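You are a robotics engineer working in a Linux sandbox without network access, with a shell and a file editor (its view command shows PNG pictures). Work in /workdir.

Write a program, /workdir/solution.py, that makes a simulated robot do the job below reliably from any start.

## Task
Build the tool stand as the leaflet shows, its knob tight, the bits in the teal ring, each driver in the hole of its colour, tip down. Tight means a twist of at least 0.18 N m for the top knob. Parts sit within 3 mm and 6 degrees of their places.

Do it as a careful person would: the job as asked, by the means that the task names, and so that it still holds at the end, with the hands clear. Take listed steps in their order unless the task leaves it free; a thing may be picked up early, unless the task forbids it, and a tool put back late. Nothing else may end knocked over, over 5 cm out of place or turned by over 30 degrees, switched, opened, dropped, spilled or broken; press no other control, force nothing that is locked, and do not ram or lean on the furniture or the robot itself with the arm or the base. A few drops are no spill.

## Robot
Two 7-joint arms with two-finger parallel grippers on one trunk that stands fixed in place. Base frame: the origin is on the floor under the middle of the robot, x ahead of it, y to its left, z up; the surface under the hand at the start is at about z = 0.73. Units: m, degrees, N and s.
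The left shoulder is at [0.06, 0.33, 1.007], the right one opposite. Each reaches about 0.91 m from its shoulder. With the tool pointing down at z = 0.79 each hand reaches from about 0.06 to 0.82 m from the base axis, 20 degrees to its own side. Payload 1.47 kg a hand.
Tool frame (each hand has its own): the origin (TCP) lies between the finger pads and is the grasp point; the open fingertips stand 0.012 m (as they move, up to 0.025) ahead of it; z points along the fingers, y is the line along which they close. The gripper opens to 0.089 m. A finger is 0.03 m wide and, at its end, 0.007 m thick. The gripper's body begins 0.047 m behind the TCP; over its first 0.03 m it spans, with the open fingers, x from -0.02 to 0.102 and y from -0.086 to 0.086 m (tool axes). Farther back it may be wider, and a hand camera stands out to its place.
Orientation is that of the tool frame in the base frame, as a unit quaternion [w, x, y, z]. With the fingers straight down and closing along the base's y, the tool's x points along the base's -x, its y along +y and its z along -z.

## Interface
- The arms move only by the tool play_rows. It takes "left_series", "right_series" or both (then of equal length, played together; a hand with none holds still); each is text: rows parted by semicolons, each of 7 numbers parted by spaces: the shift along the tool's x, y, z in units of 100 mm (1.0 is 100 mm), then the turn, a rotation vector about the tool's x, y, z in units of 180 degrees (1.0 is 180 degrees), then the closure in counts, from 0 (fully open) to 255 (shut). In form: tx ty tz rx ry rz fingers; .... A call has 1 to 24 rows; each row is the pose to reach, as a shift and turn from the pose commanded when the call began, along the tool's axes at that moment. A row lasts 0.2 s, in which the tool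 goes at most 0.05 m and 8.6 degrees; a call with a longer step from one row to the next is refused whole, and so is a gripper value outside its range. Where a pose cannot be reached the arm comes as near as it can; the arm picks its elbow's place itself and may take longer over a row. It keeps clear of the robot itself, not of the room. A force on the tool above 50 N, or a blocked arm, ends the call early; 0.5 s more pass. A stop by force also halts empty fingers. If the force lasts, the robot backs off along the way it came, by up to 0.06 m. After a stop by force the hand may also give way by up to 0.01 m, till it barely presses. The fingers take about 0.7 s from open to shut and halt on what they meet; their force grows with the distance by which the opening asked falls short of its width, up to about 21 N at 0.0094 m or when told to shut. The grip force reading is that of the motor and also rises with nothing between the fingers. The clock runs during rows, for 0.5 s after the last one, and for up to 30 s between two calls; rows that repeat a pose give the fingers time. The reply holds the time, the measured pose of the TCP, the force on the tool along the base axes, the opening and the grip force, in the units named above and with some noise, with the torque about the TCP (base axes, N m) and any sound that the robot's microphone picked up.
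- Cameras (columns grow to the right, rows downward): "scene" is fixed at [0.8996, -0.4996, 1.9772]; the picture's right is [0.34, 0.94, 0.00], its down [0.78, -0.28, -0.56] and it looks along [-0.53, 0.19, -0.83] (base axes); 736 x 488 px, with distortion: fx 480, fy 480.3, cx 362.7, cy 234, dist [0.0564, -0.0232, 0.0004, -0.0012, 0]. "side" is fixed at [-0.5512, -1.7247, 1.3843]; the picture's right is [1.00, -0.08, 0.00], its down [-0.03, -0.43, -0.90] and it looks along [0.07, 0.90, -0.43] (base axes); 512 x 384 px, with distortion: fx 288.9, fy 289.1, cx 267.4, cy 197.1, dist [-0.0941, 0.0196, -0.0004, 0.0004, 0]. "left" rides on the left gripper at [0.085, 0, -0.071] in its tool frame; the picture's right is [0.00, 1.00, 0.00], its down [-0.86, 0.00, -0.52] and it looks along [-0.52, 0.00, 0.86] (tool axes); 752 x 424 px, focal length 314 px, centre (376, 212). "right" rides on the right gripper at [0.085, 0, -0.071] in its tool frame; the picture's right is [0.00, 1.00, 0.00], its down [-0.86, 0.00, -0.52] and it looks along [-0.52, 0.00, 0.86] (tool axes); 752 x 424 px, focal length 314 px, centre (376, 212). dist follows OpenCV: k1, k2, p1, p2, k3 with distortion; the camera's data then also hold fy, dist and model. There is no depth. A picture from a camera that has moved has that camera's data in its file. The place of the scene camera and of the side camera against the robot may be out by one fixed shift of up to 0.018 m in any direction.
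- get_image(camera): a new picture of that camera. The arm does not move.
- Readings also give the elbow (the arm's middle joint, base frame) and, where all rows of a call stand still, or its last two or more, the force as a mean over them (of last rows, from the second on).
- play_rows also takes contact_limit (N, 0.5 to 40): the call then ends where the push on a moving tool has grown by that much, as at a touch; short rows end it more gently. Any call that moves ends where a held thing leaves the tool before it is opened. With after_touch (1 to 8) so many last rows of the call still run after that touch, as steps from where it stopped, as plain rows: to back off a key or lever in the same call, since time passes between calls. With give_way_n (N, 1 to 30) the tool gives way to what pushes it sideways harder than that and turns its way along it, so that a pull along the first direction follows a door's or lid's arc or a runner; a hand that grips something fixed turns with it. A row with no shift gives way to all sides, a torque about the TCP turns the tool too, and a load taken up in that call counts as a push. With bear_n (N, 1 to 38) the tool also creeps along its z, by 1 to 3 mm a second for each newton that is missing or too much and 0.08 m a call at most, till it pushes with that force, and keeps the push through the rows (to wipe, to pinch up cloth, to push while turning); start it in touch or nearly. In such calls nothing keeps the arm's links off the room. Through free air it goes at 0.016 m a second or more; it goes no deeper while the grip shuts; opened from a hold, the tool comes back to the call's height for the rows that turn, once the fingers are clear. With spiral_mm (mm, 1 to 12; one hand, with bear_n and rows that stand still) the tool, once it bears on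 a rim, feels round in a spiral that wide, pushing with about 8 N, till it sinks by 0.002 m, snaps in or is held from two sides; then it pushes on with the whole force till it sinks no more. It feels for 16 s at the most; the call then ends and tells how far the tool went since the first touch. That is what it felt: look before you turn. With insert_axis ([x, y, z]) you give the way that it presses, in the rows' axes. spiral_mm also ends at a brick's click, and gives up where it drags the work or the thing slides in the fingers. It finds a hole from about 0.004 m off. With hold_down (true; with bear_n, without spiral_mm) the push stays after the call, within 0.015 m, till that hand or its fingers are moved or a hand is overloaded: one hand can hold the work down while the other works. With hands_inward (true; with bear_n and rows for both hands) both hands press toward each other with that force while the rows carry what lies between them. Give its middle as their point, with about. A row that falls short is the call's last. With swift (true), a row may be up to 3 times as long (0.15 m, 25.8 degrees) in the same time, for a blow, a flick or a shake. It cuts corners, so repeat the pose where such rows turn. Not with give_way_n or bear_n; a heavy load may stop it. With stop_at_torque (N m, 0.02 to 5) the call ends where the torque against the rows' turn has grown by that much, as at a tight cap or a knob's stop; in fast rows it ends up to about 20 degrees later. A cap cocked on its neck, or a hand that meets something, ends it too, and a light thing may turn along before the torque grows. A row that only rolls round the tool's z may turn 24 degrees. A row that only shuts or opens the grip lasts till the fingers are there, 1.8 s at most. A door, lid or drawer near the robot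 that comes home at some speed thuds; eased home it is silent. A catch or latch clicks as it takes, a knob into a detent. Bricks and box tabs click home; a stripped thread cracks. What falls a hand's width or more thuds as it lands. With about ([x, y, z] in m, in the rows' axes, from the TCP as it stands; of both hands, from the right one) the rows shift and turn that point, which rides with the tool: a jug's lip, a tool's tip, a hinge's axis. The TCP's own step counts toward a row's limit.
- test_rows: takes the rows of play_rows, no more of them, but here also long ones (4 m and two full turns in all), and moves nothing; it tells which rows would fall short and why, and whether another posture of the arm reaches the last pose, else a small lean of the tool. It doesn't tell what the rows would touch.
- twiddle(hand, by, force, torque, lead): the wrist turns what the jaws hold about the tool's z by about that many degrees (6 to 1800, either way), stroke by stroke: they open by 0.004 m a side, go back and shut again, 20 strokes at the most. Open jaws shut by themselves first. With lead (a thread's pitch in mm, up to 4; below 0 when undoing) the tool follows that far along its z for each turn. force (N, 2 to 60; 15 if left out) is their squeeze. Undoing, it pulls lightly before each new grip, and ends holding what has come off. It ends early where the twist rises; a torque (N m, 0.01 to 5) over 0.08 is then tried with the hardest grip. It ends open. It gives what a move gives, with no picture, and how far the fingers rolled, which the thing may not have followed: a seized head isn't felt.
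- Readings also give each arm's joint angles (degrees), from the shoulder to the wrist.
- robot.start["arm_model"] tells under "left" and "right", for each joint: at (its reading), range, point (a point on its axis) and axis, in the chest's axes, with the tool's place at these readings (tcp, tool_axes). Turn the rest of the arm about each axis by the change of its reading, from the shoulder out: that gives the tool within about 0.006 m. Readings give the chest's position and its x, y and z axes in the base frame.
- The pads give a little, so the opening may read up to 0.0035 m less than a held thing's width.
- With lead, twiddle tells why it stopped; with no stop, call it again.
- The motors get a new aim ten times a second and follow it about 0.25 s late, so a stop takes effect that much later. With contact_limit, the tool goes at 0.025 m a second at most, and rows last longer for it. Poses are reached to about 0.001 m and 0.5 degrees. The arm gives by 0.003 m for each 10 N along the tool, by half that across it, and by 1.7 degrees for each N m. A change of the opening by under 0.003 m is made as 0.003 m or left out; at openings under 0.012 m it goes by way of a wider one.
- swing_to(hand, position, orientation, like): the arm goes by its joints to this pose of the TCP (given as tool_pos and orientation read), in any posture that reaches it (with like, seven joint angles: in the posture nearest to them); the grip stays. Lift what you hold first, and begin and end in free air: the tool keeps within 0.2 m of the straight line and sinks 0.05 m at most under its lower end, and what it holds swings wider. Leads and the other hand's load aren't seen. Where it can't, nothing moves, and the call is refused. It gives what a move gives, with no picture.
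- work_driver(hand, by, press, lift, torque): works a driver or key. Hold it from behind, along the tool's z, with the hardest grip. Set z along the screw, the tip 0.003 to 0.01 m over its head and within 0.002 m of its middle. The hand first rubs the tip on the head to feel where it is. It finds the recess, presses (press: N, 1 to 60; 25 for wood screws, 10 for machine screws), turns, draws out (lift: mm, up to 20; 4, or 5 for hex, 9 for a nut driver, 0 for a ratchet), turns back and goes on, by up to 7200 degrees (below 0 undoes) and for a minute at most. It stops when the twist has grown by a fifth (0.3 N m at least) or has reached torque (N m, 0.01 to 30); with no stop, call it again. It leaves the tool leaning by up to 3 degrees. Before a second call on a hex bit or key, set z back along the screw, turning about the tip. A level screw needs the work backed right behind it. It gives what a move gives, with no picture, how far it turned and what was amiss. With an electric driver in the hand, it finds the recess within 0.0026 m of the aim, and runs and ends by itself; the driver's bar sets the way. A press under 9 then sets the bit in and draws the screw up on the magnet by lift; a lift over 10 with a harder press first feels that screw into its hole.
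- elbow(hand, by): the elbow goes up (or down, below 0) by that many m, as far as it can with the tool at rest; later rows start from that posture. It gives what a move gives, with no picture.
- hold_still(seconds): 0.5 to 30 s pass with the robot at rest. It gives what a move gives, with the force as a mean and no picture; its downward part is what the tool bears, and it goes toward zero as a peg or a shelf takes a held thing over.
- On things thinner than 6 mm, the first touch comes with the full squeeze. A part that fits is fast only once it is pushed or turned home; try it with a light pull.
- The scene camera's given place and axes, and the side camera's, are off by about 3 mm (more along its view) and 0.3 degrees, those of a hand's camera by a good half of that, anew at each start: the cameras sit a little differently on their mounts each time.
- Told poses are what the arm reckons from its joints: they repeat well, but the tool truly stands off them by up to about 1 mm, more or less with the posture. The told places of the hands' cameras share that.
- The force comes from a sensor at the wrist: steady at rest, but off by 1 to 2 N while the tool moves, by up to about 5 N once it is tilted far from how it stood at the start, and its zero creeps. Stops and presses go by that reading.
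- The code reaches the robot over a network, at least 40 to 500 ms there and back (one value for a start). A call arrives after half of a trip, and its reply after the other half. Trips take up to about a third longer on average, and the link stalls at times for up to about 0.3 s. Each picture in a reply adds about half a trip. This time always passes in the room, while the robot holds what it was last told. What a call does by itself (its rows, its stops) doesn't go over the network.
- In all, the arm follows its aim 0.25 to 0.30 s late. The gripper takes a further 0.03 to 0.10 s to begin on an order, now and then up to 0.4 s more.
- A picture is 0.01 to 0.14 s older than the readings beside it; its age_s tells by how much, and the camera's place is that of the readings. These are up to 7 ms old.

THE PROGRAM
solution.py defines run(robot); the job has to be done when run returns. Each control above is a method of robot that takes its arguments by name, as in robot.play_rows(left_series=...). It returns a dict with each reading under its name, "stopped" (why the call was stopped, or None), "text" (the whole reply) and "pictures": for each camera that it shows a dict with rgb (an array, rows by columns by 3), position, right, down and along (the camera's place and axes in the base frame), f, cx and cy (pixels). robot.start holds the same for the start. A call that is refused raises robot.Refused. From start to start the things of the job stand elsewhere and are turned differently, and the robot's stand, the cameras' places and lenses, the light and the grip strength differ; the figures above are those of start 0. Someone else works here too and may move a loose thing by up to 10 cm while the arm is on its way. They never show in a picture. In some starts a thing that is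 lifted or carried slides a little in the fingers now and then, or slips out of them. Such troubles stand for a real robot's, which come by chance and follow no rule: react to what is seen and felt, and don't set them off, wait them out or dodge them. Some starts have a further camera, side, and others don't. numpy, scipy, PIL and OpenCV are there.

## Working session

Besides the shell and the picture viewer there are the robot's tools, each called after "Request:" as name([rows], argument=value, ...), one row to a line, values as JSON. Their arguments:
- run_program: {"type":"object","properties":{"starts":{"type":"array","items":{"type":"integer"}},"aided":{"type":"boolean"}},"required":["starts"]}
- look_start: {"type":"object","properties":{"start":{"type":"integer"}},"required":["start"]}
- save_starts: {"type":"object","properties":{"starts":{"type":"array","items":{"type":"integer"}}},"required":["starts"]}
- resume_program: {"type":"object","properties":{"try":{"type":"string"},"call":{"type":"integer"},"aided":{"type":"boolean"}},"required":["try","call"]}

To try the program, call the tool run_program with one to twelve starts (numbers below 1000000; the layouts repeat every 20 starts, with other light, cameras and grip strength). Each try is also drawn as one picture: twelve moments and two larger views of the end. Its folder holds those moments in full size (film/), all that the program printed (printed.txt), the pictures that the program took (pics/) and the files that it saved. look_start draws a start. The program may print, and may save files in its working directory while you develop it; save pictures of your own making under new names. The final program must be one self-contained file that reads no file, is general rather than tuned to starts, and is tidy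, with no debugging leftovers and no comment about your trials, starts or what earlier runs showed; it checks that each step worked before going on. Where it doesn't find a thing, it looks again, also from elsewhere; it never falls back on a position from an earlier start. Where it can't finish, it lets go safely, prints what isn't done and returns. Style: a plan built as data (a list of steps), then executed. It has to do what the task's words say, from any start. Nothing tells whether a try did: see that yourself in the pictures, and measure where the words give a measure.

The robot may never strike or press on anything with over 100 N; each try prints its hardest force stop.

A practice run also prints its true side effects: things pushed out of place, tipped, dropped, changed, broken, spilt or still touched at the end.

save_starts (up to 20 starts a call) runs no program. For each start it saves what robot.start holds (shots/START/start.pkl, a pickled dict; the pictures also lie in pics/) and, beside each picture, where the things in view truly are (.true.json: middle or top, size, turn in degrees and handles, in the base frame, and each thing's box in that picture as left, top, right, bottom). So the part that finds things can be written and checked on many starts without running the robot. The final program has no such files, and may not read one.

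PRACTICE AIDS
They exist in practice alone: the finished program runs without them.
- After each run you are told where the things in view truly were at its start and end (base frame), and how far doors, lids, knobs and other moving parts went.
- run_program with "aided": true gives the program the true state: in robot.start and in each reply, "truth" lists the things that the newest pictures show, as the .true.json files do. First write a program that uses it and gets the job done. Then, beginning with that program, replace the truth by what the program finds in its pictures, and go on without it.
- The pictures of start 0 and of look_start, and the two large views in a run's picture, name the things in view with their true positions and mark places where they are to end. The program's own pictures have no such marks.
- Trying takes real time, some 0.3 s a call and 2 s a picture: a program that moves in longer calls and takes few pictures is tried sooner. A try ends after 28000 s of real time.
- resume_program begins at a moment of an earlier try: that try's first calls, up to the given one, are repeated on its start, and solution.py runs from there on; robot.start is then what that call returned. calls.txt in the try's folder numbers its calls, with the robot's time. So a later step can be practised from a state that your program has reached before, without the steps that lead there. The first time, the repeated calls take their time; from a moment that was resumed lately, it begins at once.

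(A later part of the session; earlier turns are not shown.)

```bash
cd /workdir && cat src/c_vision.py
```

```text
# ---------------------------------------------------------------- pictures

class View:
    """A hand's camera at a pose of the tool, with the fingers that block its view."""

    def __init__(self, tool, shot, mount, opening):
        self.tool, self.camera, self.opening = tool, tool @ mount, opening
        self.eye = self.camera[:3, 3]
        self.focal, self.centre = shot["f"], np.array([shot["cx"], shot["cy"]]) + PIXEL_ORIGIN
        self.size = np.array(np.shape(shot["rgb"])[1::-1])
        self.blockers = [Body(finger_shape(opening), tool)]

    def project(self, points):
        local = (points - self.eye) @ self.camera[:3, :3]
        return local[..., :2] / np.maximum(local[..., 2:], 1e-3) * self.focal + self.centre

    def inside(self, pixels, border=3):
        return np.all((pixels > border) & (pixels < self.size - 1 - border), -1)

    def shows(self, points, others=()):
        clear = self.inside(self.project(points))
        for body in [*self.blockers, *others]:
            if clear.any():
                clear[clear] = ~body.hides(self.eye, points[clear])
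        return clear

    @cached_property
    def rays(self):
        pixels = np.dstack(np.indices(self.size[::-1])[::-1])
        return np.insert((pixels - self.centre) / self.focal, 2, 1, -1) @ self.camera[:3, :3].T

    def depth_of(self, bodies):
        """How far ahead each pixel meets one of these bodies, or else the table."""
        depth = (TABLE - self.eye[2]) / np.minimum(self.rays[..., 2], -0.02)
        for body in bodies:
            local = inverse(body.pose)
            for (normals, offsets), corners in zip(body.shape.solids, body.shape.corners):
                pixels = np.clip(self.project(carry(body.pose, corners)), 0, self.size).astype(int)
                box = tuple(slice(low, high + 1) for low, high in zip(pixels.min(0)[::-1], pixels.max(0)[::-1]))
                rate = self.rays[box] @ (normals @ local[:3, :3]).T
                crossing = (offsets - normals @ carry(local, self.eye)) / np.where(rate == 0, 1e-12, rate)
                enters = np.where(rate < 0, crossing, 0).max(-1)
                hit = (0 < enters) & (enters < np.where(rate >= 0, crossing, np.inf).min(-1)) & (enters < depth[box])
                depth[box][hit] = enters[hit]
        return depth


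class Picture(View):
    def __init__(self, shot, mount, opening):
        told = shift(*shot["position"])
        told[:3, :3] = Rotation.from_matrix(np.c_[shot["right"], shot["down"], shot["along"]]).as_matrix()
        super().__init__(told @ inverse(CAMERA_MOUNT), shot, mount, opening)
        self.rgb = cv2.GaussianBlur(np.asarray(shot["rgb"], np.float32), (0, 0), 0.7)
        self.grain = max(0.4, float(np.median(np.linalg.norm(np.gradient(self.rgb[::4], axis=1), axis=-1))))
        self.white = np.log(np.median(self.rgb, (0, 1)) + 4)

    def balance(self, middle):
        """Takes the work mat round this place as the reference for all colours."""
        spots = grid(middle, (-0.2, 0.1), (-0.27, 0.27), 0.01)
        spots = spots[self.shows(spots)]
        if len(spots) > 50:
            self.white = np.median(np.log(self.sample(self.rgb, self.project(spots)) + 4), 0)
        return self

    def relative(self, rgb):
        """Red and blue against green, and brightness, all as logarithms and relative to the mat."""
        red, green, blue = np.moveaxis(np.log(rgb + 4) - self.white, -1, 0)
        return np.stack([red - green, blue - green, green], -1)

    def colours(self, points):
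        return self.relative(self.sample(self.rgb, self.project(points)))

    @cached_property
    def evidence(self):
        """For each of eight directions, how surely an edge across it runs by each pixel."""
        smooth = cv2.GaussianBlur(self.rgb, (0, 0), 0.7)
        down, right = np.gradient(smooth, axis=(0, 1))
        layers = []
        for cos, sin in polar(1, np.arange(8) * 22.5).astype(np.float32):
            step = np.linalg.norm(cos * right + sin * down, axis=-1) - np.linalg.norm(cos * down - sin * right, axis=-1)
            step = np.maximum(step - 0.5 * self.grain, 0)
            layers.append(cv2.dilate(step / (step + 2 + self.grain), np.ones((3, 3))))
        hidden = np.ones(self.rgb.shape[:2], np.uint8)
        hidden[1:-1, 1:-1] = 0
        for box in finger_boxes(self.opening):
            corners = carry(self.tool, np.array(list(itertools.product(box[:2], box[2:4], box[4:]))) * MM)
            cv2.fillConvexPoly(hidden, cv2.convexHull(self.project(corners).astype(np.int32)), 1)
        return np.where(cv2.dilate(hidden, np.ones((5, 5))) > 0, np.float32(0.15), layers)

    def rate(self, shape, pose, shifts, turning=True):
        """How well the shape's edges are met at this pose, after each of some small shifts."""
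        eye = carry(inverse(pose), self.eye)
        edges = shape.seen_from(eye)
        edges = edges[(edges[:, 7] <= turning) & ~shape.hides(eye, edges[:, :3])]
        edges = edges[::1 + len(edges) // 160]
        across = self.trace(edges, pose)[1]
        layer = np.round(np.arctan2(across[:, 1], across[:, 0]) / (np.pi / 8)).astype(int) % 8
        pixels = self.project(carry(pose, edges[:, :3]) + shifts[:, None])
        pixels = np.clip(pixels + 0.5, 0, self.size - 1).astype(int)
        return self.evidence[layer, pixels[..., 1], pixels[..., 0]].mean(1)

    def sample(self, image, pixels):
        table = pixels.astype(np.float32).reshape(-1, pixels.shape[-2], 2)
        values = cv2.remap(image, table, None, cv2.INTER_LINEAR, borderMode=cv2.BORDER_REPLICATE)
        return values.reshape(*pixels.shape[:-1], -1)

    def edges_of(self, shape, pose, others=()):
        """The shape's edge points that this picture would show."""
        eye = carry(inverse(pose), self.eye)
        edges = shape.seen_from(eye)
        edges = edges[~shape.hides(eye, edges[:, :3])]
        return edges[self.shows(carry(pose, edges[:, :3]), others)]

    def trace(self, edges, pose):
        """Where edge points fall in the picture, and the directions across them."""
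        pixels = self.project(carry(pose, edges[:, :3]))
        along = unit(self.project(carry(pose, edges[:, :3] + 0.2 * MM * edges[:, 3:6])) - pixels)
        return pixels, np.stack([-along[:, 1], along[:, 0]], -1)

    def nearest_steps(self, pixels, across, signs, reach):
        """How far across each edge point the likeliest step in tone lies, and how much to trust it."""
        offsets = np.arange(-np.ceil(2.5 * reach) - 1, np.ceil(2.5 * reach) + 1.1, 0.5)
        line = pixels[:, None] + offsets[:, None] * across[:, None]
        along = np.stack([across[:, 1], -across[:, 0]], -1)[:, None]
        profile = sum(self.sample(self.rgb, line + k * along) for k in (-1, 0, 1)) / 3
        slope = profile[:, 2:] - profile[:, :-2]
        strength = np.linalg.norm(slope, axis=-1) * (signs[:, None] * slope.sum(-1) >= 0)
        before, at, after = strength[:, :-2], strength[:, 1:-1], strength[:, 2:]
        peaks = (at >= before) & (at > after) & (at > 2 * self.grain)
        places = offsets[2:-2] + 0.25 * (before - after) / np.minimum(before - 2 * at + after, -1e-6) * peaks
        merit = peaks * np.sqrt(at) * np.exp(-0.5 * (places / reach) ** 2)
        best = np.arange(len(pixels)), merit.argmax(1)
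        return places[best], (merit[best] > 0) * np.clip(at[best] / (8 * self.grain), 0, 1)


@dataclass
class Fit:
    pose: np.ndarray
    support: float = 0.0
    points: int = 0


def fit(shape, guess, pictures, doubt, others=(), reaches=(4, 2.5, 1.5, 1, 1), turning=True):
    """Moves a shape until its edges lie on those of the pictures.

    doubt holds how far the guess may be off along (mm) and about (degrees) the shape's own axes.
    """
    prior = np.diag(1 / np.r_[np.array(doubt[:3]) * MM, np.radians(doubt[3:])] ** 2)
    pose, support, count = guess, 0.0, 0
    for reach in reaches:
        rates, misses, trust = [], [], []
        for picture in pictures:
            edges = picture.edges_of(shape, pose, others)
            edges = edges[edges[:, 7] <= turning]
            if len(edges) == 0:
                continue
            pixels, across = picture.trace(edges, pose)
            miss, weight = picture.nearest_steps(pixels, across, edges[:, 6], reach)
            moved = [picture.project(carry(nudged(pose, step), edges[:, :3])) for step in 1e-5 * np.eye(6)]
            rates.append(np.sum((np.array(moved) - pixels) * across, -1).T / 1e-5)
            misses.append(miss)
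            trust.append(weight)
        if not rates:
            return Fit(pose)
        rates, misses, trust = map(np.concatenate, (rates, misses, trust))
        step, drift = np.zeros(6), step_between(guess, pose)
        for _ in range(4):
            weights = trust / (1 + ((misses - rates @ step) / (0.7 * reach)) ** 2) ** 2
            step = np.linalg.solve(rates.T * weights @ rates + prior, rates.T * weights @ misses - prior @ drift)
        pose = nudged(pose, step)
        support, count = np.mean((np.abs(misses - rates @ step) < 0.9) * np.minimum(2 * trust, 1)), len(misses)
    return Fit(pose, float(support), count)


def fit_about(frame, bodies, pictures, doubt, others=()):
    """Fits bodies as one, with the doubt along this frame's axes, and from farther off if they are not met at once.

    The result's pose is the change that takes them to where they are seen.
    """
    group = Group(bodies, frame)
    best = fit(group, frame, pictures, doubt, others)
    if best.support < 0.7:
        for axis, sign in itertools.product(np.flatnonzero(np.array(doubt) > 1), (-2, 2)):
            step = np.eye(6)[axis] * sign * doubt[axis] * (MM if axis < 3 else np.pi / 180)
            found = fit(group, nudged(frame, step), pictures, doubt, others)
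            if found.support > best.support + 0.08:
                best = found
    log("  fit", [getattr(b, "name", "") for b in bodies][:1], (step_between(frame, best.pose) * SC).round(1), round(best.support, 2), best.points)
    return Fit(best.pose @ inverse(frame), best.support, best.points)


def measure_mount(shots):
    """The camera's true place on the hand, from where the open fingers show in these pictures."""
    outline, found = open_finger_outline(), []
    for shot in shots:
        picture = Picture(shot, CAMERA_MOUNT, FULL_OPENING)
        picture.blockers = []
        starts = [picture.tool @ shift(0, side, 0) @ shift(*ahead * CAMERA_MOUNT[:3, 2])
                  for side in (-1.5 * MM, 1.5 * MM) for ahead in (-4 * MM, 0, 4 * MM)]
        best = max((fit(outline, start, [picture], (5, 5, 5, 0.01, 0.01, 0.01), reaches=(6, 4, 2, 1, 1))
                    for start in starts), key=lambda result: result.support)
        if best.support > 0.8:
            found.append(step_between(best.pose, picture.tool))
    return nudged(np.eye(4), np.median(found, 0)) @ CAMERA_MOUNT if found else CAMERA_MOUNT


def colour_match(colours, wanted):
    """1 for the wanted colour, toward 0 for others; glare and shade are allowed for."""
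    wanted = np.array(wanted)
    leeway = np.r_[0.15 + 0.7 * np.abs(wanted[:2]), 0.6 + 0.4 * np.abs(wanted[:2]).max()]
    return np.exp(-0.5 * np.sum(((colours - wanted) / leeway) ** 2, -1))


def tint(kind, spots, picture):
    """How well the twelve best of these spots have a kind's colour; a polished face may glare."""
    return np.median(np.sort(colour_match(picture.colours(spots), kind.colour))[..., -12:], -1)


def settle(kind, rests, places, ground):
    """For each place, in which of these rests a thing lies lowest on the ground, and where it then is."""
    heights, pending = np.full((len(rests), len(places)), np.inf), np.arange(len(places))
    for rest, found in zip(rests, heights):
        points = carry(rest, kind.shape.points)
        points = points[np.argsort(points[:, 2])][::1 + len(points) // 130]
        found[pending] = (ground(places[pending, None] + points) - points[:, 2]).max(1)
        if rest is rests[0]:
            pending = np.flatnonzero(found + points[0, 2] > TABLE + MM)
    return heights.argmin(0), np.c_[places[:, :2], heights.min(0)]


def search(kind, rests, choices, places, picture):
    """The merits and poses of the likeliest things that lie at these places, each in the rest chosen for it."""
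    spots, match, found = np.array([carry(rest, kind.shape.spots) for rest in rests]), np.zeros(len(places)), []
    seen = np.flatnonzero(picture.inside(picture.project(places + spots[choices, 0])))
    for some in np.array_split(seen, 1 + len(seen) // 8000) if len(seen) else []:
        match[some] = tint(kind, spots[choices[some]] + places[some, None], picture)
    likely = np.flatnonzero(match > 0.15)
    tiles = np.floor(places[likely, :2] / 0.06) @ (1, 100) + 10000 * choices[likely]
    for tile in np.unique(tiles):
        members = likely[tiles == tile]
        middle, rest = places[members].mean(0), rests[choices[members[0]]]
        merit = picture.rate(kind.shape, shift(*middle) @ rest, places[members] - middle, turning=False)
        merit *= 0.5 + 0.5 * match[members]
        found.append((merit.max(), shift(*places[members[merit.argmax()]]) @ rest))
    return sorted(found, key=lambda entry: -entry[0])


def best_turn(shape, pose, pictures, others):
    """The turn about its own axis at which the marks of a keyed thing are met best."""
    def merit(degrees):
        turned, met = pose @ turn(Z, degrees), []
        for picture in pictures:
            edges = shape.edges[shape.edges[:, 7] > 0]
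            edges = edges[picture.shows(carry(turned, edges[:, :3]), others)]
            if len(edges):
                miss, weight = picture.nearest_steps(*picture.trace(edges, turned), edges[:, 6], 1.5)
                met.append(weight * np.exp(-0.5 * (miss / 1.5) ** 2))
        return np.concatenate(met).mean() if met else 0
    return pose @ turn(Z, max(np.arange(0, 360, 2.5), key=merit))


def name_colours(colours):
    """Gives each of eight colours its own name from the palette."""
    distances = np.linalg.norm((np.array(colours)[:, None] - list(PALETTE.values())) * (1, 1, 0.4), axis=-1)
    return [list(PALETTE)[k] for k in linear_sum_assignment(distances ** 2)[1]]
```

```bash
cd /workdir && cat src/d_rods.py && cat src/e_arm.py
```

```text
# ---------------------------------------------------------------- finding a fallen bit or driver

class Changes:
    """Where a picture differs from an earlier one from the same place, but for the things known to have moved."""

    def __init__(self, picture, earlier, bodies, moved, part):
        self.picture, self.depth = picture, picture.depth_of(bodies)
        behind = np.minimum(self.depth + 2 * MM, picture.depth_of([]))
        self.telling = cv2.dilate(np.uint8(picture.depth_of(moved + picture.blockers) < behind), np.ones((5, 5))) == 0
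        odd = self.difference(earlier, 2 * part.kind.radius * MM * picture.focal / 0.2)
        self.strength = np.clip(odd / (2 * np.percentile(odd, 80) + 0.03) - 0.3, 0, 1) * self.telling
        if part.colour is not None:
            self.strength *= np.sqrt(colour_match(picture.relative(picture.rgb), PALETTE[part.colour]))

    def difference(self, earlier, width):
        """The change in tone at each pixel, without slight shifts and without changes of light over wide areas."""
        picture = self.picture
        places = earlier.project(picture.eye + picture.rays * self.depth[..., None])
        greys = [np.uint8(rgb.mean(-1)) for rgb in (picture.rgb, picture.sample(earlier.rgb, places))]
        flow = cv2.DISOpticalFlow_create(cv2.DISOPTICAL_FLOW_PRESET_MEDIUM).calc(*greys, None)
        changes = []
        for slip in (0, np.clip(flow, -4, 4)):
            now, before = np.log(picture.rgb + 20), np.log(picture.sample(earlier.rgb, places + slip) + 20)
            ratio = np.uint8(np.clip(128.5 + 128 * (now - before), 0, 255))
            now -= cv2.medianBlur(ratio, 2 * int(2.5 * width) + 1) / 128 - 1
            near = np.ones((3, 3))
            changes.append(np.abs(now - np.clip(now, cv2.erode(before, near), cv2.dilate(before, near))).max(-1))
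        return np.minimum(*changes)

    def read(self, points):
        """How much has changed at these points, and whether the picture can tell."""
        pixels = self.picture.project(points)
        column, row = np.moveaxis(np.clip(pixels + 0.5, 0, self.picture.size - 1).astype(int), -1, 0)
        ahead = (points - self.picture.eye) @ self.picture.camera[:3, 2]
        tells = self.picture.inside(pixels) & (ahead < self.depth[row, column] + 2 * MM) & self.telling[row, column]
        return self.strength[row, column] * tells, tells

    def merit(self, kind, middles, axes):
        """High where all along a rod's stout part has changed, but not on both sides of it or beyond its ends."""
        middles, half = middles[:, None], np.ptp(kind.stout) / 2 * MM * axes[:, None]
        across = np.cross(axes[:, None], unit(middles - self.picture.eye))
        line, aside = middles + np.linspace(-0.95, 0.95, 8)[:, None] * half, kind.radius * MM * unit(across)
        (one, tells), (other, _) = (self.read(line + side * aside) for side in (-0.45, 0.45))
        flanks = np.minimum(*(self.read(line[:, 1::2] + side * aside)[0] for side in (-2.5, 2.5)))
        beyond = self.read(middles + np.c_[[-1.35, 1.35]] * half)[0]
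        size = np.linalg.norm(across[:, 0], axis=-1) + 0.15
        return size * (((one + other) / 2 - 0.35 * tells).mean(1) - 0.7 * flanks.mean(1) - 0.1 * beyond.mean(1))

    def suspects(self, height):
        """Points along the rays through the changes, from the surface behind them up to this height."""
        found = np.flatnonzero(self.strength > 0.5)
        found = found[::1 + len(found) // 8000]
        depths = self.depth.ravel()[found, None] - np.arange(2 * MM, height, 3 * MM)
        return (self.picture.eye + self.picture.rays.reshape(-1, 1, 3)[found] * depths[..., None]).reshape(-1, 3)


def search_rod(kind, views, ground, allowed):
    """The merit, middle and axis of the likeliest rod that rests on the ground and shows in these views."""
    def merit(middles, axes):
        along = (np.linspace(0, kind.height, 7) - np.mean(kind.stout)) * MM
        points = middles[:, None] + np.r_[along, -along][:, None] * axes[:, None]
        afloat = np.maximum((points[..., 2] - ground(points)).min(1) - (kind.radius + 2) * MM, 0)
        return sum(view.merit(kind, middles, axes) for view in views) - afloat / 0.01 - 9 * ~allowed(middles)

    points = np.concatenate([view.suspects(0.7 * kind.height * MM + 0.01) for view in views])
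    points = points[allowed(points)]
    agreement = sum(strength - 0.35 * tells for strength, tells in (view.read(points) for view in views))
    points = points[np.argsort(-agreement)[:20000]]
    points = points[np.sort(np.unique(np.round(points / (1.2 * kind.radius * MM)), axis=0, return_index=True)[1])][:600]
    rises = np.linspace(0, 1, 100) ** 1.5
    axes = np.c_[polar(np.sqrt(1 - rises[:, None] ** 2), 137.5 * np.arange(100)), rises]
    middles, axes = np.repeat(points, len(axes), 0), np.tile(axes, (len(points), 1))
    merits, found = merit(middles, axes), [(0.0, None, None)]
    length, chance = np.ptp(kind.stout) * MM, np.random.default_rng(0)
    while len(found) < 12 and np.any(merits > 0):
        middle, axis = middles[merits.argmax()], axes[merits.argmax()]
        merits[(np.linalg.norm(middles - middle, axis=1) < length / 2) & (np.abs(axes @ axis) > 0.7)] = 0
        for scale in (1, 0.6, 0.35, 0.2):
            noise = scale * np.r_[np.zeros((1, 7)), chance.normal(size=(300, 7))]
            tried = (middle + 0.6 * kind.radius * MM * noise[:, :3] + 0.15 * length * noise[:, 3:4] * axis,
                     unit(axis + 0.12 * noise[:, 4:]))
            rated = merit(*tried)
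            middle, axis = (values[rated.argmax()] for values in tried)
        found.append((rated.max(), middle, axis))
    return max(found, key=lambda entry: entry[0])


def pose_along(point, axis, height):
    """The pose of a rod with this axis that has this height (mm) at the point; its y axis lies level."""
    pose = shift(*point) @ turn(Z, np.degrees(np.arctan2(axis[1], axis[0])))
    return pose @ turn(Y, np.degrees(np.arccos(np.clip(axis[2], -1, 1)))) @ shift(z=-height * MM)


class Outlines:
    """Tells how well a rod's outline shows in a picture. Edges are summed along the rod, since steel is faint."""

    def __init__(self, picture, kind, others):
        self.picture, self.kind = picture, kind
        self.layers = np.dstack([np.log(picture.rgb + 20), cv2.erode(np.float32(picture.depth_of(others + picture.blockers)), np.ones((5, 5)))])

    def scores(self, axis, middles):
        """The merits of rods with this axis at these middles, and how much they count; the picture may be out by 1 mm."""
        picture, centre = self.picture, middles.mean(0)
        across = np.cross(axis, unit(centre - picture.eye))
        weight, across = np.linalg.norm(across), unit(across)
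        sights = middles - picture.eye
        normal = np.cross(axis, across)
        places = (picture.eye + sights * ((centre - picture.eye) @ normal / (sights @ normal))[:, None] - centre)
        pitch = np.array([self.kind.height / 40 * MM, 0.8 * np.linalg.norm(centre - picture.eye) / picture.focal])
        places = places @ np.c_[axis, across] / pitch
        reach = np.minimum(np.abs(places).max(0) + (28, 8 + self.kind.radius * 2 * MM / pitch[1]), 90).astype(int)
        lengths, widths = (np.arange(-count, count + 1) * step for count, step in zip(reach, pitch))
        points = centre + lengths[:, None, None] * axis + widths[:, None] * across
        pixels = picture.project(points)
        patch = picture.sample(self.layers, pixels)
        clear = picture.inside(pixels) & ((points - picture.eye) @ picture.camera[:3, 2] < patch[..., 3] + 0.008)
        merit = self.match(patch[..., :3], np.float32(clear), pitch)
        for sigma in np.array([1.0, 0.8]) * MM / pitch:
            steps = np.arange(-int(2.5 * sigma) - 1, int(2.5 * sigma) + 2)
            merit = np.max([np.roll(merit, step, 0) - SLACK * (step / sigma) ** 2 for step in steps], 0).T
        return weight * picture.sample(merit, (places + reach)[None, :, ::-1]).ravel(), weight * clear.mean()

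    def match(self, tones, clear, pitch):
        """For each place of a patch that runs along the rod: edges where its outline is, and none just outside."""
        def edges(slopes, size, blur):
            summed = cv2.blur(slopes, size)
            height = np.linalg.norm(summed, axis=-1) - 0.8 * np.linalg.norm(cv2.GaussianBlur(summed, blur, 0), axis=-1)
            return np.clip(height, 0, None) / (np.abs(height) + FAINT) - 0.15 * cv2.blur(clear, size)

        def at(layer, height, side):
            offset = np.array([side, height - self.kind.height / 2]) * MM / pitch[::-1]
            return cv2.warpAffine(layer, np.c_[np.eye(2), -offset], layer.shape[::-1])

        along, across = np.gradient(tones, axis=(0, 1)) * clear[..., None]
        sides, merit, total = edges(across, (1, 9), (15, 1)), 0, 0
        rim = 3.5 * pitch[1] / MM
        for height in np.array([-0.15, 0.1, 0.25, 0.4, 0.53, 0.75, 0.88, 1.15]) * self.kind.height:
            radii = [radius / MM for _, _, radius, bottom, top in self.kind.shape.rods if bottom <= height * MM <= top]
            for side in (-1, 1):
                if radii:
                    merit += at(sides, height, side * radii[0]) - OUT * at(sides, height, side * max(radii[0] + rim, self.kind.radius))
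                    total += 1
                else:
                    merit -= OUT * at(sides, height, side * self.kind.radius * (1 if height < 0 else 0.5))
        steps = cv2.blur(np.linalg.norm(along, axis=-1), (int(1.6 * self.kind.radius * MM / pitch[1]) | 1, 1))
        steps /= steps + STEP
        plain = np.linspace(*self.kind.shoulders[:2], 7)[1:-1]
        return merit / total + END * (np.mean([at(steps, height, 0) for height in self.kind.shoulders], 0)
                                      - np.mean([at(steps, height, 0) for height in plain], 0))

SLACK, FAINT, OUT, END, STEP = 0.02, 0.004, 0.5, 0.7, 0.02


def axes_round(axis, spread, step):
    """Directions within this many degrees of an axis."""
    frame, steps = pose_along(np.zeros(3), axis, 0), np.arange(-spread, spread + 0.1, step)
    return [(frame @ turn(X, a) @ turn(Y, b))[:3, 2] for a in steps for b in steps if np.hypot(a, b) <= spread]


def best_rod(outlines, axes, middles):
    """The best rod among these axes and middles."""
    best = Fit(None, -np.inf)
    for axis in axes:
        merits, weights = zip(*(outline.scores(axis, middles) for outline in outlines))
        merits = sum(merits) / (0.3 + sum(weights))
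        if merits.max() > best.support:
            best = Fit(pose_along(middles[merits.argmax()], axis, outlines[0].kind.height / 2), merits.max())
    return best


def level_round(point, reach):
    return grid(point, (-reach, reach), (-reach, reach), 0.4 * MM) + (point[2] - TABLE) * Z


def fit_rod(kind, middle, axis, outlines, ground, holes):
    """The rod near this line: leaning any way, but rather in one of these holes, or flat or upright on the ground.

    A bit that stands shows less than one that lies, and its shadow looks much like one that lies.
    """
    steps, half = np.arange(-7, 7.1, 1.4) * MM, kind.height / 2 * MM
    cube = np.stack(np.meshgrid(steps, steps, steps), -1).reshape(-1, 3)
    floor = min(ground(middle), TABLE if ground(middle) > middle[2] + 0.01 else np.inf)
    ways = [(0.3 if kind is BIT else 0.03, [Z], hole[None, :3, 3] + half * Z) for hole in holes
            if np.linalg.norm(hole[:3, 3] + half * Z - middle) < 0.025]
    for way in (axis, -axis):
        centre = middle + (half - np.mean(kind.stout) * MM) * way
        ways.append((0, axes_round(way, *((18, 6) if kind is BIT else (6, 1.5))), centre + cube))
        if kind is BIT and abs(axis[2]) < 0.5 and middle[2] < floor + 0.008:
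            ways.append((0.08, [carry(turn(Z, degrees), unit(way * (1, 1, 0))) for degrees in range(-24, 25, 3)],
                         level_round(np.r_[centre[:2], floor + 2.1 * MM], 7 * MM)))
    if kind is BIT:
        ways.append((0.25, [Z], level_round(np.r_[middle[:2], floor + half], 20 * MM)))
    results = [(best_rod(outlines, axes, middles), bonus) for bonus, axes, middles in ways]
    for found, bonus in results:
        log("   rod", bonus, (carry(found.pose, (0, 0, half)) / MM).round(1), found.pose[:3, 2], round(found.support, 2))
    return max(results, key=lambda result: result[0].support + result[1] * (result[0].support > 0.25))[0]


# ---------------------------------------------------------------- arms

class Mishap(Exception):
    """A step did not go as planned; it may be tried again."""


def heading_of(tool):
    """How far a tool is turned about the vertical; at 0 its camera is on the robot's side."""
    return np.degrees(np.arctan2(-tool[0, 1], tool[1, 1]))


def tool_at(place, heading=0.0, tilt=0.0):
    return shift(*place) @ turn(Z, heading) @ turn(Y, tilt) @ DOWN


def between(start, end, sweep=None, stride=0.04, twist=8.0):
    """Evenly spaced poses from after the start to the end, turning by sweep about the vertical."""
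    if sweep is None:
        sweep = wrapped(heading_of(end) - heading_of(start))
    rest = step_between(start, turn(Z, -sweep) @ end)[3:]
    way = end[:3, 3] - start[:3, 3]
    count = int(np.ceil(max(np.linalg.norm(way) / stride, np.hypot(sweep, np.degrees(np.linalg.norm(rest))) / twist, 0.5)))
    poses = []
    for share in np.arange(1, count + 1) / count:
        pose = turn(Z, share * sweep) @ nudged(start, np.r_[0, 0, 0, share * rest])
        pose[:3, 3] = start[:3, 3] + share * way
        poses.append(pose)
    return poses


class Arm:
    def __init__(self, robot, side):
        self.robot, self.side = robot, side
        self.sense = 1 if side == "left" else -1
        self.shoulder = np.array([0.06, 0.33 * self.sense, 1.007])
        self.rest_pose = tool_at((0.30, 0.42 * self.sense, 1.04), 55 * self.sense)
        self.closure, self.mount = 0, CAMERA_MOUNT
        self.load, self.hold = None, None
        self.bias = np.zeros(3)
        self.first_shot = robot.start["pictures"][side]
        self.read(robot.start)

    def read(self, reply):
        w, x, y, z = reply[f"{self.side}_orientation"]
        self.reported = np.array(reply[f"{self.side}_tool_pos"])
        self.pose = shift(*self.reported + self.bias)
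        self.pose[:3, :3] = Rotation.from_quat([x, y, z, w]).as_matrix()
        self.opening = reply[f"{self.side}_opening"]
        self.force = np.array(reply[f"{self.side}_wrist_force"])
        self.torque = np.array(reply[f"{self.side}_wrist_torque"])
        self.joints = reply[f"{self.side}_joint angles"]
        return reply

    def shoot(self):
        return self.robot.get_image(camera=self.side)["pictures"][self.side]

    def look(self):
        picture = Picture(self.shoot(), self.mount, self.opening)
        self.pose = picture.tool
        self.bias += 0.3 * (self.pose[:3, 3] - self.reported - self.bias)
        return picture

    def view_at(self, tool):
        return View(tool, self.first_shot, self.mount, FULL_OPENING)

    def outline(self, *openings):
        """Points all over the hand as it is and at these openings, and over its load, in the tool's frame."""
        points = [hand_points(opening) for opening in (self.opening, *openings)]
        return np.concatenate(points + ([carry(self.hold, self.load.shape.points)] if self.load else []))

    def rows(self, poses):
        steps, before = [], np.zeros(3)
        for pose in poses:
            step = step_between(self.pose, pose)
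            twins = step[3:] + np.outer([0, -2 * np.pi, 2 * np.pi], unit(step[3:]))
            before = twins[np.linalg.norm(twins - before, axis=1).argmin()]
            steps.append(np.r_[step[:3], before])
        series = "; ".join(" ".join(f"{value:.6f}" for value in (*step[:3] * 10, *step[3:] / np.pi))
                           + f" {self.closure}" for step in steps)
        return {f"{self.side}_series": series}

    def follow(self, poses, **options):
        """Plays poses; returns why the arm stopped early, or None."""
        for first in range(0, len(poses), 24):
            batch = poses[first:first + 24]
            reply = self.read(self.robot.play_rows(**self.rows(batch), **options))
            if reply["stopped"]:
                return reply["stopped"]
            if "out of reach" in reply["text"] and np.linalg.norm(self.pose[:3, 3] - batch[-1][:3, 3]) > 3 * MM:
                return "out of reach"
        return None

    def move(self, *poses, stride=0.04, **options):
        """Goes in straight lines through these poses."""
        legs = [between(a, b, stride=stride) for a, b in zip([self.pose, *poses], poses)]
        return self.follow(sum(legs, []), **options)

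    def set_opening(self, opening):
        self.closure = int(np.clip(round(255 * (1 - opening / FULL_OPENING)), 0, 255))

    def grip(self, opening):
        self.set_opening(opening)
        self.follow([self.pose] * 2)

    def swing(self, tool):
        """Goes to a pose high in the air and ends with the elbow up and the wrist at ease."""
        like = [-self.sense * self.bearing(tool), -20, 0, 130, 0, 70, self.winding(tool) - 175]
        orientation = np.roll(Rotation.from_matrix(tool[:3, :3]).as_quat(), 1)
        try:
            self.read(self.robot.swing_to(hand=self.side, position=tool[:3, 3].tolist(),
                                          orientation=orientation.tolist(), like=[float(angle) for angle in like]))
        except self.robot.Refused:
            self.move(tool)

    def can_follow(self, poses):
        picked = [poses[k] for k in np.unique(np.linspace(0, len(poses) - 1, 24).round().astype(int))]
        try:
            return "fall short" not in self.robot.test_rows(**self.rows(picked))["text"]
        except self.robot.Refused:
            return False

    def bearing(self, tool):
        wrist = carry(tool, (0, 0, -0.247)) - self.shoulder
        return np.degrees(np.arctan2(wrist[1], wrist[0]))

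    def winding(self, tool, near=175):
        """The wrist's turn at a pose: about 0 to 360 degrees from one of its stops to the other."""
        return near + wrapped(self.sense * (heading_of(tool) - self.bearing(tool)) - near)

    @property
    def wound(self):
        return self.winding(self.pose, self.joints[6] + 175)

    @property
    def askew(self):
        """How far the shoulder has drifted from the posture with the elbow up, in degrees."""
        return abs(self.joints[0] + self.sense * self.bearing(self.pose))

    def sweep(self, start, end, wound):
        """The turn about the vertical between two poses that keeps the wrist off its stops."""
        return self.sense * (self.winding(end) - wound) + self.bearing(end) - self.bearing(start)

    def strain(self, tool):
        """How awkward a pose is for this arm; infinite where it is out of reach."""
        toward = self.shoulder - carry(tool, (0, 0, -0.247))
        span = np.linalg.norm(toward - 0.076 * unit(toward - tool[:3, 2] * (toward @ tool[:3, 2])))
        if not 0.15 < span < 0.644:
            return np.inf
        wound = self.winding(tool)
        if not 6 < wound < 335:
            return np.inf
        return (max(0, span - 0.59) / 0.025) ** 2 + (max(0, 0.25 - span) / 0.04) ** 2 \
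            + (max(0, 25 - wound) / 20) ** 2 + max(0, wound - 60) / 200 + (max(0, -self.sense * tool[1, 3]) / 0.14) ** 2
```

```bash
cd /workdir && cat src/f_bench.py
```

```text
# ---------------------------------------------------------------- the bench and what is on it

LOOSE_PARTS = {"well disc": WELL_DISC, "colour disc": COLOUR_DISC, "teal ring": BIT_RING,
               "spacer tube": SPACER, "knob": KNOB}
MAT = (-0.205, 0.11), (-0.30, 0.30)
RESTING = (3, 3, 0.5, 0.05, 0.05, 2)
FIXED = (2, 2, 0.5, 0.05, 0.05, 0.3)


@dataclass(eq=False)
class Part(Body):
    """Its state is one of fixed, loose, racked, held, lost, fallen and placed.

    misses holds the places where it seemed to be and was not.
    """
    name: str = ""
    kind: Kind = None
    state: str = "loose"
    slot: np.ndarray = None
    colour: str = None
    misses: list = field(default_factory=list)

    @property
    def middle(self):
        return carry(self.pose, (0, 0, self.kind.height / 2 * MM))


def new_part(name, kind, state="loose", slot=None):
    return Part(kind.shape, None, name, kind, state, slot)


class Relief:
    """The height of everything on the bench; what stays above it can come and go straight up."""
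    CELL, CORNER, SIZE = 2 * MM, np.array([0.0, -0.8]), (500, 800)

    def __init__(self, bodies, post, leaflet):
        x, y = (self.CORNER[k] + self.CELL * np.arange(self.SIZE[k]) for k in (0, 1))
        self.heights = np.full(self.SIZE, TABLE, np.float32)
        if post is not None:
            self.heights[:, np.abs(y - post[1]) > 0.40] += 0.035
            self.heights[:, np.abs(y - post[1]) > 0.52] += 0.07
        self.heights = np.maximum(self.heights, TABLE + np.clip(2 * (x - leaflet), 0, 0.3)[:, None]).astype(np.float32)
        for corners in (carry(body.pose, corners) for body in bodies for corners in body.shape.corners):
            outline = np.round((corners[:, 1::-1] - self.CORNER[::-1]) / self.CELL).astype(np.int32)
            layer = np.zeros(self.SIZE, np.float32)
            cv2.fillConvexPoly(layer, cv2.convexHull(outline), float(corners[:, 2].max()))
            np.maximum(self.heights, layer, out=self.heights)
        self.widened = {}

    def cells(self, points):
        index = np.clip(np.round((points[..., :2] - self.CORNER) / self.CELL).astype(int), 0, np.array(self.SIZE) - 1)
        return index[..., 0], index[..., 1]

    def under(self, points, margin=0.0):
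        """The height of the tallest thing within a margin of each point."""
        count = round(margin / self.CELL)
        if count not in self.widened:
            disc = cv2.getStructuringElement(cv2.MORPH_ELLIPSE, (2 * count + 1,) * 2)
            self.widened[count] = cv2.dilate(self.heights, disc)
        return self.widened[count][self.cells(points)]

    def with_stray(self, kind):
        """Makes room for a bit or driver that may stand or lean anywhere."""
        length = kind.height * MM
        spread = cv2.dilate(self.heights, np.ones((1 + int(length / 2 / self.CELL),) * 2))
        self.heights, self.widened = np.maximum(self.heights, np.minimum(spread + 0.8 * length, TABLE + 0.2)), {}
        return self

    def room(self, points):
        """How far the bare table reaches round each point."""
        bare = np.uint8(self.heights < TABLE + MM)
        return cv2.distanceTransform(bare, cv2.DIST_L2, 5)[self.cells(points)] * self.CELL

    def shortfall(self, points, margin):
        """How far these points must rise to clear all that stands within a margin of them."""
        return float(np.max(self.under(points, margin) - points[:, 2]))

    def crowding(self, points):
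        """0 with room all round, more where it is tight, infinite where the points would touch."""
        if self.shortfall(points, 0) > 0:
            return np.inf
        return sum(cost for margin, cost in ((2 * MM, 12), (4 * MM, 3), (6 * MM, 2), (12 * MM, 1.5), (24 * MM, 0.5))
                   if self.shortfall(points, margin) > 0)


def within_a_row(a, b):
    step = step_between(a, b)
    return np.linalg.norm(step[:3]) < 0.036 and np.degrees(np.linalg.norm(step[3:])) < 8.1


def route(arm, start, end, wound, relief, points):
    """Poses from start to end: straight up, over whatever is or may come in the way, straight down."""
    def clear_height(pose):
        placed = carry(pose, points)
        return pose[2, 3] + max(0, relief.shortfall(placed, 12 * MM) + 0.012, TABLE + 0.04 - placed[:, 2].min())

    way = [start] + between(start, end, arm.sweep(start, end, wound), stride=0.01, twist=4)
    needed = np.array([clear_height(pose) for pose in way])
    needed = np.maximum(needed, np.maximum(np.r_[needed[1:], 0], np.r_[0, needed[:-1]]))
    heights = np.minimum(np.maximum.accumulate(needed), np.maximum.accumulate(needed[::-1])[::-1])
    for order in (slice(None), slice(None, None, -1)):
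        slope = 0.02 * np.arange(len(way))
        heights[order] = np.maximum.accumulate(heights[order] + slope) - slope
    way = [raised(pose, height - pose[2, 3]) for pose, height in zip(way, heights)]
    poses = [start]
    for pose, following in zip(way, way[1:] + [None]):
        if len(poses) == 1 or following is None or not within_a_row(poses[-1], following):
            poses += between(poses[-1], pose)
    return poses[1:] + between(poses[-1], end)


class Bench:
    """The arms, and where everything is as far as they have seen."""

    def __init__(self, robot):
        self.robot = robot
        self.arms = [Arm(robot, side) for side in ("left", "right")]
        self.base, self.rack = new_part("base", BASE, "fixed"), new_part("rack", RACK, "fixed")
        parts = [self.base, self.rack] + [new_part(name, kind) for name, kind in LOOSE_PARTS.items()]
        for word, kind, places in (("bit", BIT, RACK_BITS), ("driver", DRIVER, RACK_DRIVERS)):
            parts += [new_part(f"{word} {k + 1}", kind, "racked", shift(*np.array([*place, RACK_FLOOR]) * MM))
                      for k, place in enumerate(places)]
        self.parts = {part.name: part for part in parts}
        self.hole_colours, self.record = None, None

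    @property
    def post(self):
        return None if self.base.pose is None else self.base.pose[:3, 3]

    def in_state(self, *states):
        return [part for part in self.parts.values() if part.state in states and part.pose is not None]

    def bodies(self, *left_out):
        return [part for part in self.in_state("fixed", "loose", "racked", "fallen", "placed") if part not in left_out]

    def loads(self):
        return [Body(arm.load.shape, arm.pose @ arm.hold) for arm in self.arms if arm.load is not None]

    def fill_rack(self):
        for part in self.parts.values():
            if part.state == "racked":
                part.pose = self.rack.pose @ part.slot

    def relief(self, *left_out):
        """The leaflet leans back from behind the post, and from behind whatever lies there."""
        if self.post is None:
            return Relief([], None, 0.55)
        backs = [carry(part.pose, part.shape.points)[:, 0].max() + 0.02 * (part.state == "fallen")
                 for part in left_out if part.pose is not None]
        relief = Relief(self.bodies(*left_out), self.post, max([self.post[0] + MAT[0][1], *backs]))
        for part in self.in_state("lost"):
            if part.kind.stout:
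                relief.with_stray(part.kind)
        return relief

    # ------------------------------------------------------------ moving about

    def other(self, arm):
        return self.arms[arm is self.arms[0]]

    def make_way(self, arm):
        if not self.resting(self.other(arm)):
            self.rest(self.other(arm))
        if arm.askew > 50 and arm.load is None:
            self.rest(arm)

    def travel(self, arm, end, opening=None, near=()):
        """Goes to a pose with the other arm out of the way; near names the parts that the hand may come close to."""
        self.make_way(arm)
        self.fly(arm, end, opening, near)

    def way_to(self, arm, end, opening=None, near=()):
        return route(arm, arm.pose, end, arm.wound, self.relief(*near), arm.outline(opening or arm.opening))

    def fly(self, arm, end, opening=None, near=()):
        """The fingers open or close on the way only once the hand is clear of what it was near."""
        poses = self.way_to(arm, end, opening, near)
        if opening is not None:
            if self.relief().shortfall(carry(arm.pose, hand_points(opening)), 6 * MM) > 0:
                arm.follow(poses[:max(1, np.argmax([pose[2, 3] for pose in poses]) + 1)])
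                poses = self.way_to(arm, end, opening, near)
            arm.set_opening(opening)
        stop = arm.follow(poses)
        if stop:
            raise Mishap(f"the {arm.side} arm stopped on its way: {stop}")

    def resting(self, arm):
        return np.linalg.norm(arm.pose[:3, 3] - arm.rest_pose[:3, 3]) < 0.02

    def rest(self, arm):
        try:
            self.fly(arm, arm.rest_pose)
        except Mishap:
            arm.move(raised(arm.pose, max(0, 1.0 - arm.pose[2, 3])))
        if arm.askew > 15 or not self.resting(arm):
            arm.swing(arm.rest_pose)

    # ------------------------------------------------------------ looking

    def look(self, arm):
        return arm.look().balance((0.5, 0.0) if self.post is None else self.post)

    def nearest_arms(self, place):
        return sorted(self.arms, key=lambda arm: np.linalg.norm(arm.shoulder - place) + 0.15 * self.resting(arm))

    def views_of(self, place, height, arms, swings=(25, 75, 130)):
        """Pictures of a place from this height above it, taken from one side after another."""
        for arm, swing in itertools.product(arms, swings):
            heading = arm.bearing(shift(*place) @ DOWN) + arm.sense * swing
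            pose = tool_at(place + [*polar(-0.3 * height + 0.025, heading), height], heading, 0)
            if arm.strain(pose) < np.inf:
                self.travel(arm, pose, FULL_OPENING)
                yield self.look(arm)

    def overviews(self):
        """Pictures of the whole mat, the most useful first."""
        left, right = self.arms
        for arm, x, y, z, heading, tilt in [
                (left, -0.10, 0.13, 1.00, 5, 15), (right, -0.10, -0.19, 1.00, -5, 15),
                (right, 0.0, -0.33, 0.98, -25, 5), (left, -0.03, 0.06, 0.98, -10, 5),
                (left, -0.02, 0.28, 0.97, 30, 10), (left, -0.17, 0.2, 0.97, 20, 20),
                (right, -0.17, -0.08, 0.97, 0, 20), (right, -0.05, -0.10, 0.99, -40, 0)]:
            pose = tool_at((self.post[0] + x, self.post[1] + y, z), heading, tilt)
            if arm.winding(pose, 0) < 12:
                pose = tool_at(pose[:3, 3], arm.bearing(pose) + 20 * arm.sense, tilt)
            if arm.strain(pose) < np.inf:
                self.travel(arm, pose, FULL_OPENING)
                yield self.look(arm)

    def choose_views(self, targets, aims, count, relief):
        """Arms and poses that show these points, each as near as there is room and where it adds most to the others."""
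        hand, bodies, options, chosen = hand_points(FULL_OPENING), self.bodies(), [], []
        for aim, heading, tilt in itertools.product(aims, range(0, 360, 20), (5, -15, -32)):
            for distance in (0.13, 0.16, 0.19, 0.22, 0.26, 0.3):
                pose = tool_at(aim, heading, tilt) @ shift(*-CAMERA_MOUNT[:3, 3] - distance * carry(turn(Y, -20), Z))
                arms = [arm for arm in self.arms if arm.strain(pose) < 6]
                if arms and relief.shortfall(carry(pose, hand), 12 * MM) < -0.02:
                    view = arms[0].view_at(pose)
                    worth = view.shows(targets, bodies) / np.linalg.norm(view.eye - targets, axis=1)
                    worth *= 0.5 + np.linalg.norm(unit(view.eye - aim)[:2])
                    options += [(arm, pose, unit(view.eye - targets), worth / (1 + arm.strain(pose) / 10)) for arm in arms]
                    break
        while options and len(chosen) < count:
            options.sort(key=lambda option: option[3].sum() * (0.9 if self.resting(option[0]) else 1))
            arm, pose, sights, seen = options.pop()
            chosen.append((arm, pose))
            for _, _, others, worth in options:
                worth *= np.where(seen > 0, np.clip(np.linalg.norm(others - sights, axis=1), 0.1, 0.6), 1)
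        return chosen

    def visit(self, views):
        """The pictures from those of these views that can be reached, by their place in the list."""
        pictures = {}
        for k in sorted(range(len(views)), key=lambda k: (self.resting(views[k][0]), views[k][0].side, views[k][0].winding(views[k][1]))):
            arm, pose = views[k]
            self.make_way(arm)
            if arm.can_follow(self.way_to(arm, pose, FULL_OPENING)):
                self.fly(arm, pose, FULL_OPENING)
                pictures[k] = self.look(arm)
        return pictures

    # ------------------------------------------------------------ keeping track of things

    def track(self, parts, pictures, doubt, enough=0.5):
        """Moves these parts, as one, to where the pictures show them; tells whether they do."""
        found = fit_about(shift(*parts[0].middle), parts, pictures, doubt, self.bodies(*parts) + self.loads())
        clear = found.support > enough and found.points > 8
        for part in parts * clear:
            part.pose = found.pose @ part.pose
        return clear

    def track_rack(self, picture):
        self.track([self.rack], [picture], FIXED)
        self.fill_rack()

    def track_stand(self, pictures):
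        """The stand is loose on the mat; the bits and drivers in it go along without being fitted."""
        before, placed = self.base.pose, self.in_state("placed")
        seen = self.track([self.base] + [part for part in placed if part.kind.stout is None], pictures, RESTING, 0.45)
        for part in placed:
            if part.kind.stout is not None:
                part.pose = self.base.pose @ inverse(before) @ part.pose
        return seen

    def measure_stand(self, arm):
        """Finds the stand from close by, in this arm's own reckoning."""
        pictures = list(self.views_of(self.post, 0.175, [arm], (15, 70)))
        if self.track_stand(pictures):
            return
        stand = [self.base] + self.in_state("placed")
        group, shifts = Group(stand, self.base.pose), grid((0, 0), (-0.12, 0.12), (-0.12, 0.12), 2 * MM) - TABLE * Z
        pose = shift(*shifts[sum(picture.rate(group, self.base.pose, shifts) for picture in pictures).argmax()]) @ self.base.pose
        pose = max((pose @ turn(Z, degrees) for degrees in range(-40, 41, 2)),
                   key=lambda turned: sum(picture.rate(group, turned, np.zeros((1, 3)))[0] for picture in pictures))
        for part, member in zip(stand, group.members):
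            part.pose = pose @ member.pose
        if not self.track_stand(pictures):
            raise Mishap("the stand is not clearly seen")

    def read_colours(self, spots, pictures):
        """Names eight colours; each of the spots gives the points of its colour for a picture."""
        samples = [[] for _ in spots]
        for picture in pictures:
            for found, place in zip(samples, spots):
                points = place(picture)
                points = points[picture.shows(points, self.bodies())]
                found += list(picture.colours(points)) if len(points) else []
            if all(len(found) >= 12 for found in samples):
                colours = [np.median(found, 0) for found in samples]
                log("colours", name_colours(colours))
                return name_colours(colours)
        raise Mishap("not all colours can be seen")


# ---------------------------------------------------------------- finding things

def spot(bench, part, pictures, places):
    """Looks for an upright part at these places; keeps its pose if it is clearly there."""
    kind, others, best = part.kind, bench.bodies(part), (0.62, None)
    for picture in pictures:
        for pose in search(kind, [np.eye(4)], places, picture):
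            pose = fit(kind.shape, pose, [picture], (4, 4, 0.3, 0.1, 0.1, 3), reaches=(3, 1.5), turning=False).pose
            if any(np.linalg.norm(other.pose[:2, 3] - pose[:2, 3]) < 0.8 * (other.kind.radius + kind.radius) * MM
                   for other in others if other.kind not in (RACK, BIT, DRIVER)):
                continue
            if kind.keyed:
                pose = best_turn(kind.shape, pose, [picture], others)
            found = fit(kind.shape, pose, [picture], (4, 4, 0.5, 0.1, 0.1, 4), others, reaches=(3, 2, 1, 1))
            tint = colour_match(np.median(picture.colours(carry(found.pose, kind.shape.spots)), 0), kind.colour)
            merit = found.support * (0.5 + 0.5 * tint) * min(1, found.points / 50)
            if merit > best[0]:
                best = merit, found.pose
    log("spot", part.name, round(best[0], 2), None if best[1] is None else (best[1][:3, 3] / MM, round(yaw_of(best[1]))))
    if best[1] is not None:
        part.pose = best[1]
    return best[1] is not None


def find_fixtures(bench):
    """Measures how the cameras sit on the hands, and finds the base and the rack."""
    shots = {arm: [arm.first_shot] for arm in bench.arms}
    places = grid((0, 0), (0.25, 0.75), (-0.45, 0.35), 3 * MM)
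    for arm in bench.arms:
        arm.set_opening(FULL_OPENING)
        arm.move(raised(arm.pose, max(0, 1.04 - arm.pose[2, 3])))
        arm.swing(tool_at((0.36, 0.3 * arm.sense, 1.05), 15 * arm.sense))
    for x, y, tilt in ((0.38, 0.2, 12), (0.30, 0.15, 15), (0.46, 0.15, 5)):
        pictures = []
        for arm in bench.arms:
            arm.move(tool_at((x, y * arm.sense, 1.03), 0, tilt))
            shots[arm].append(arm.shoot())
            arm.mount = measure_mount(shots[arm])
            pictures.append(Picture(shots[arm][-1], arm.mount, arm.opening).balance((0.5, 0.0)))
        for fixture in (bench.base, bench.rack):
            if fixture.pose is None:
                spot(bench, fixture, pictures, places)
        if bench.base.pose is not None and bench.rack.pose is not None:
            return bench.fill_rack()
    raise Mishap("the base or the rack was not found")


def find_loose(bench, wanted):
    """Looks from one place after another until all these parts are found."""
    places = grid(bench.post, (-0.25, 0.2), (-0.40, 0.40), 3 * MM)
    for picture in bench.overviews():
        for part in wanted:
            if part.pose is None:
                spot(bench, part, [picture], places)
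        if all(part.pose is not None for part in wanted):
            return


def find_moved(bench, part):
    """Looks round the place where a loose part was, then all over the bench."""
    before, part.pose = part.pose, None
    if before is not None:
        place = np.r_[before[:2, 3], TABLE]
        for picture in bench.views_of(place, 0.21, bench.nearest_arms(place)[:1], (25, 75)):
            if spot(bench, part, [picture], grid(place, (-0.13, 0.13), (-0.13, 0.13), 2.5 * MM)):
                break
    if part.pose is None:
        find_loose(bench, [part])
    if part.pose is None:
        raise Mishap(f"the {part.name} is nowhere to be seen")
    part.state = "loose"


@dataclass
class Record:
    """Pictures of the bench, with the views that they were taken from and the poses that the parts had."""
    views: list
    pictures: dict
    poses: dict


def record_bench(bench, kind):
    """Takes the pictures against which a part of this kind will show if it falls."""
    middle = (bench.post + bench.rack.pose[:3, 3]) / 2
    targets = np.r_[grid(middle, (-0.1, 0.13), (-0.2, 0.2), 0.016), grid(middle, (-0.22, 0.2), (-0.3, 0.4), 0.035)]
    rim = np.c_[polar(0.052, np.arange(0, 360, 12)), np.zeros(30)]
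    targets = np.concatenate([targets + 4 * MM * Z] + [bench.post + rim * scale + height * Z for scale, height in
                                                       ((1, 0.03), (1, 0.085), (0.6, 0.085), (0.6, 0.11))])
    aims = [bench.post + 0.05 * Z, middle, bench.rack.pose[:3, 3] + 0.03 * X]
    views = bench.choose_views(targets, aims, 8, bench.relief().with_stray(kind))
    bench.record = Record(views, bench.visit(views), {part: part.pose for part in bench.bodies()})


def changes_for(bench, part):
    record, pictures = bench.record, bench.visit(bench.record.views)
    moved = [Body(other.shape, pose) for other, before in record.poses.items() if other.slot is not None and other.state != "racked"
             and (other.state != "placed" or np.linalg.norm(before - other.pose) > 0.01)
             for pose in [before] + [other.pose] * (other.state == "placed")]
    log("CHANGES", part.name, {k: picture.number for k, picture in pictures.items()}, {k: picture.number for k, picture in record.pictures.items()})
    return [Changes(picture, record.pictures[k], bench.bodies(), moved, part) for k, picture in pictures.items() if k in record.pictures]


def empty_holes(bench, kind):
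    """The poses of a bit or driver in those holes of the rack and the stand that have none."""
    host, places, height = (("teal ring", BIT_HOLES, BIT_SEAT) if kind is BIT else ("colour disc", DRIVER_HOLES, DRIVER_SEAT))
    holes = [bench.parts[host].pose @ shift(*np.array([*place, height]) * MM) for place in places]
    holes += [bench.rack.pose @ part.slot for part in bench.parts.values() if part.kind is kind]
    return [hole for hole in holes if all(np.linalg.norm((hole - part.pose)[:3, 3]) > 5 * MM for part in bench.bodies())]


def look_closer(bench, part, middle, axis, ground):
    """Checks a suspect from close by; keeps the part's pose if it is there."""
    kind, others, holes = part.kind, bench.bodies(), empty_holes(bench, part.kind)
    part.pose, part.state = pose_along(middle, axis, np.mean(kind.stout)), "fallen"
    line = middle + np.outer(np.linspace(-0.5, 0.5, 9) * kind.height * MM, axis)
    line[:, 2] = np.maximum(line[:, 2], TABLE + 2 * MM)
    relief = bench.relief().with_stray(BIT)
    part.state = "lost"
    views = bench.choose_views(line, [middle], 4 if kind is BIT else 3, relief)
    part.state = "fallen"
    pictures = bench.visit(views).values()
    log("CLOSER", part.name, [picture.number for picture in pictures], middle.round(4).tolist(), axis.round(3).tolist())
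    part.state = "lost"
    if not pictures:
        return False
    found = fit_rod(kind, middle, axis, [Outlines(picture, kind, others) for picture in pictures], ground, holes)
    if found.support > 0.28:
        part.pose, part.state = found.pose, "fallen"
        if np.linalg.norm((bench.rack.pose @ part.slot - part.pose)[:3, 3]) < MM:
            part.state = "racked"
    return part.state != "lost"


def find_fallen(bench, part):
    """Looks for a bit or driver by what has changed on the bench; it changes nothing by falling back into the rack."""
    def allowed(points):
        missed = sum(np.linalg.norm(points - miss, axis=-1) < 0.3 * part.kind.height * MM for miss in part.misses)
        off = np.abs(points[:, :2] - bench.post[:2] + (0.08, 0))
        return (missed < 2) & (off[:, 0] < 0.28) & (off[:, 1] < 0.5)

    relief, views = Relief(bench.bodies(), None, 1.0), changes_for(bench, part)
    home = carry(bench.rack.pose @ part.slot, [(0, 0, np.mean(part.kind.stout) * MM)])
    for _ in range(4):
        merit, middle, axis = search_rod(part.kind, views, lambda points: relief.under(points, 2 * MM), allowed)
        log("suspect", round(merit, 2), None if middle is None else (middle / MM).round(), axis)
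        if merit < 0.8 and allowed(home)[0]:
            middle, axis = home[0], Z
        elif merit < 0.2:
            break
        if look_closer(bench, part, middle, axis, relief.under):
            return
        part.misses += [middle] * 2
    part.misses.clear()
    raise Mishap(f"the {part.name} is nowhere to be seen")


def find_again(bench, part):
    return find_moved(bench, part) if part.slot is None else find_fallen(bench, part)
```

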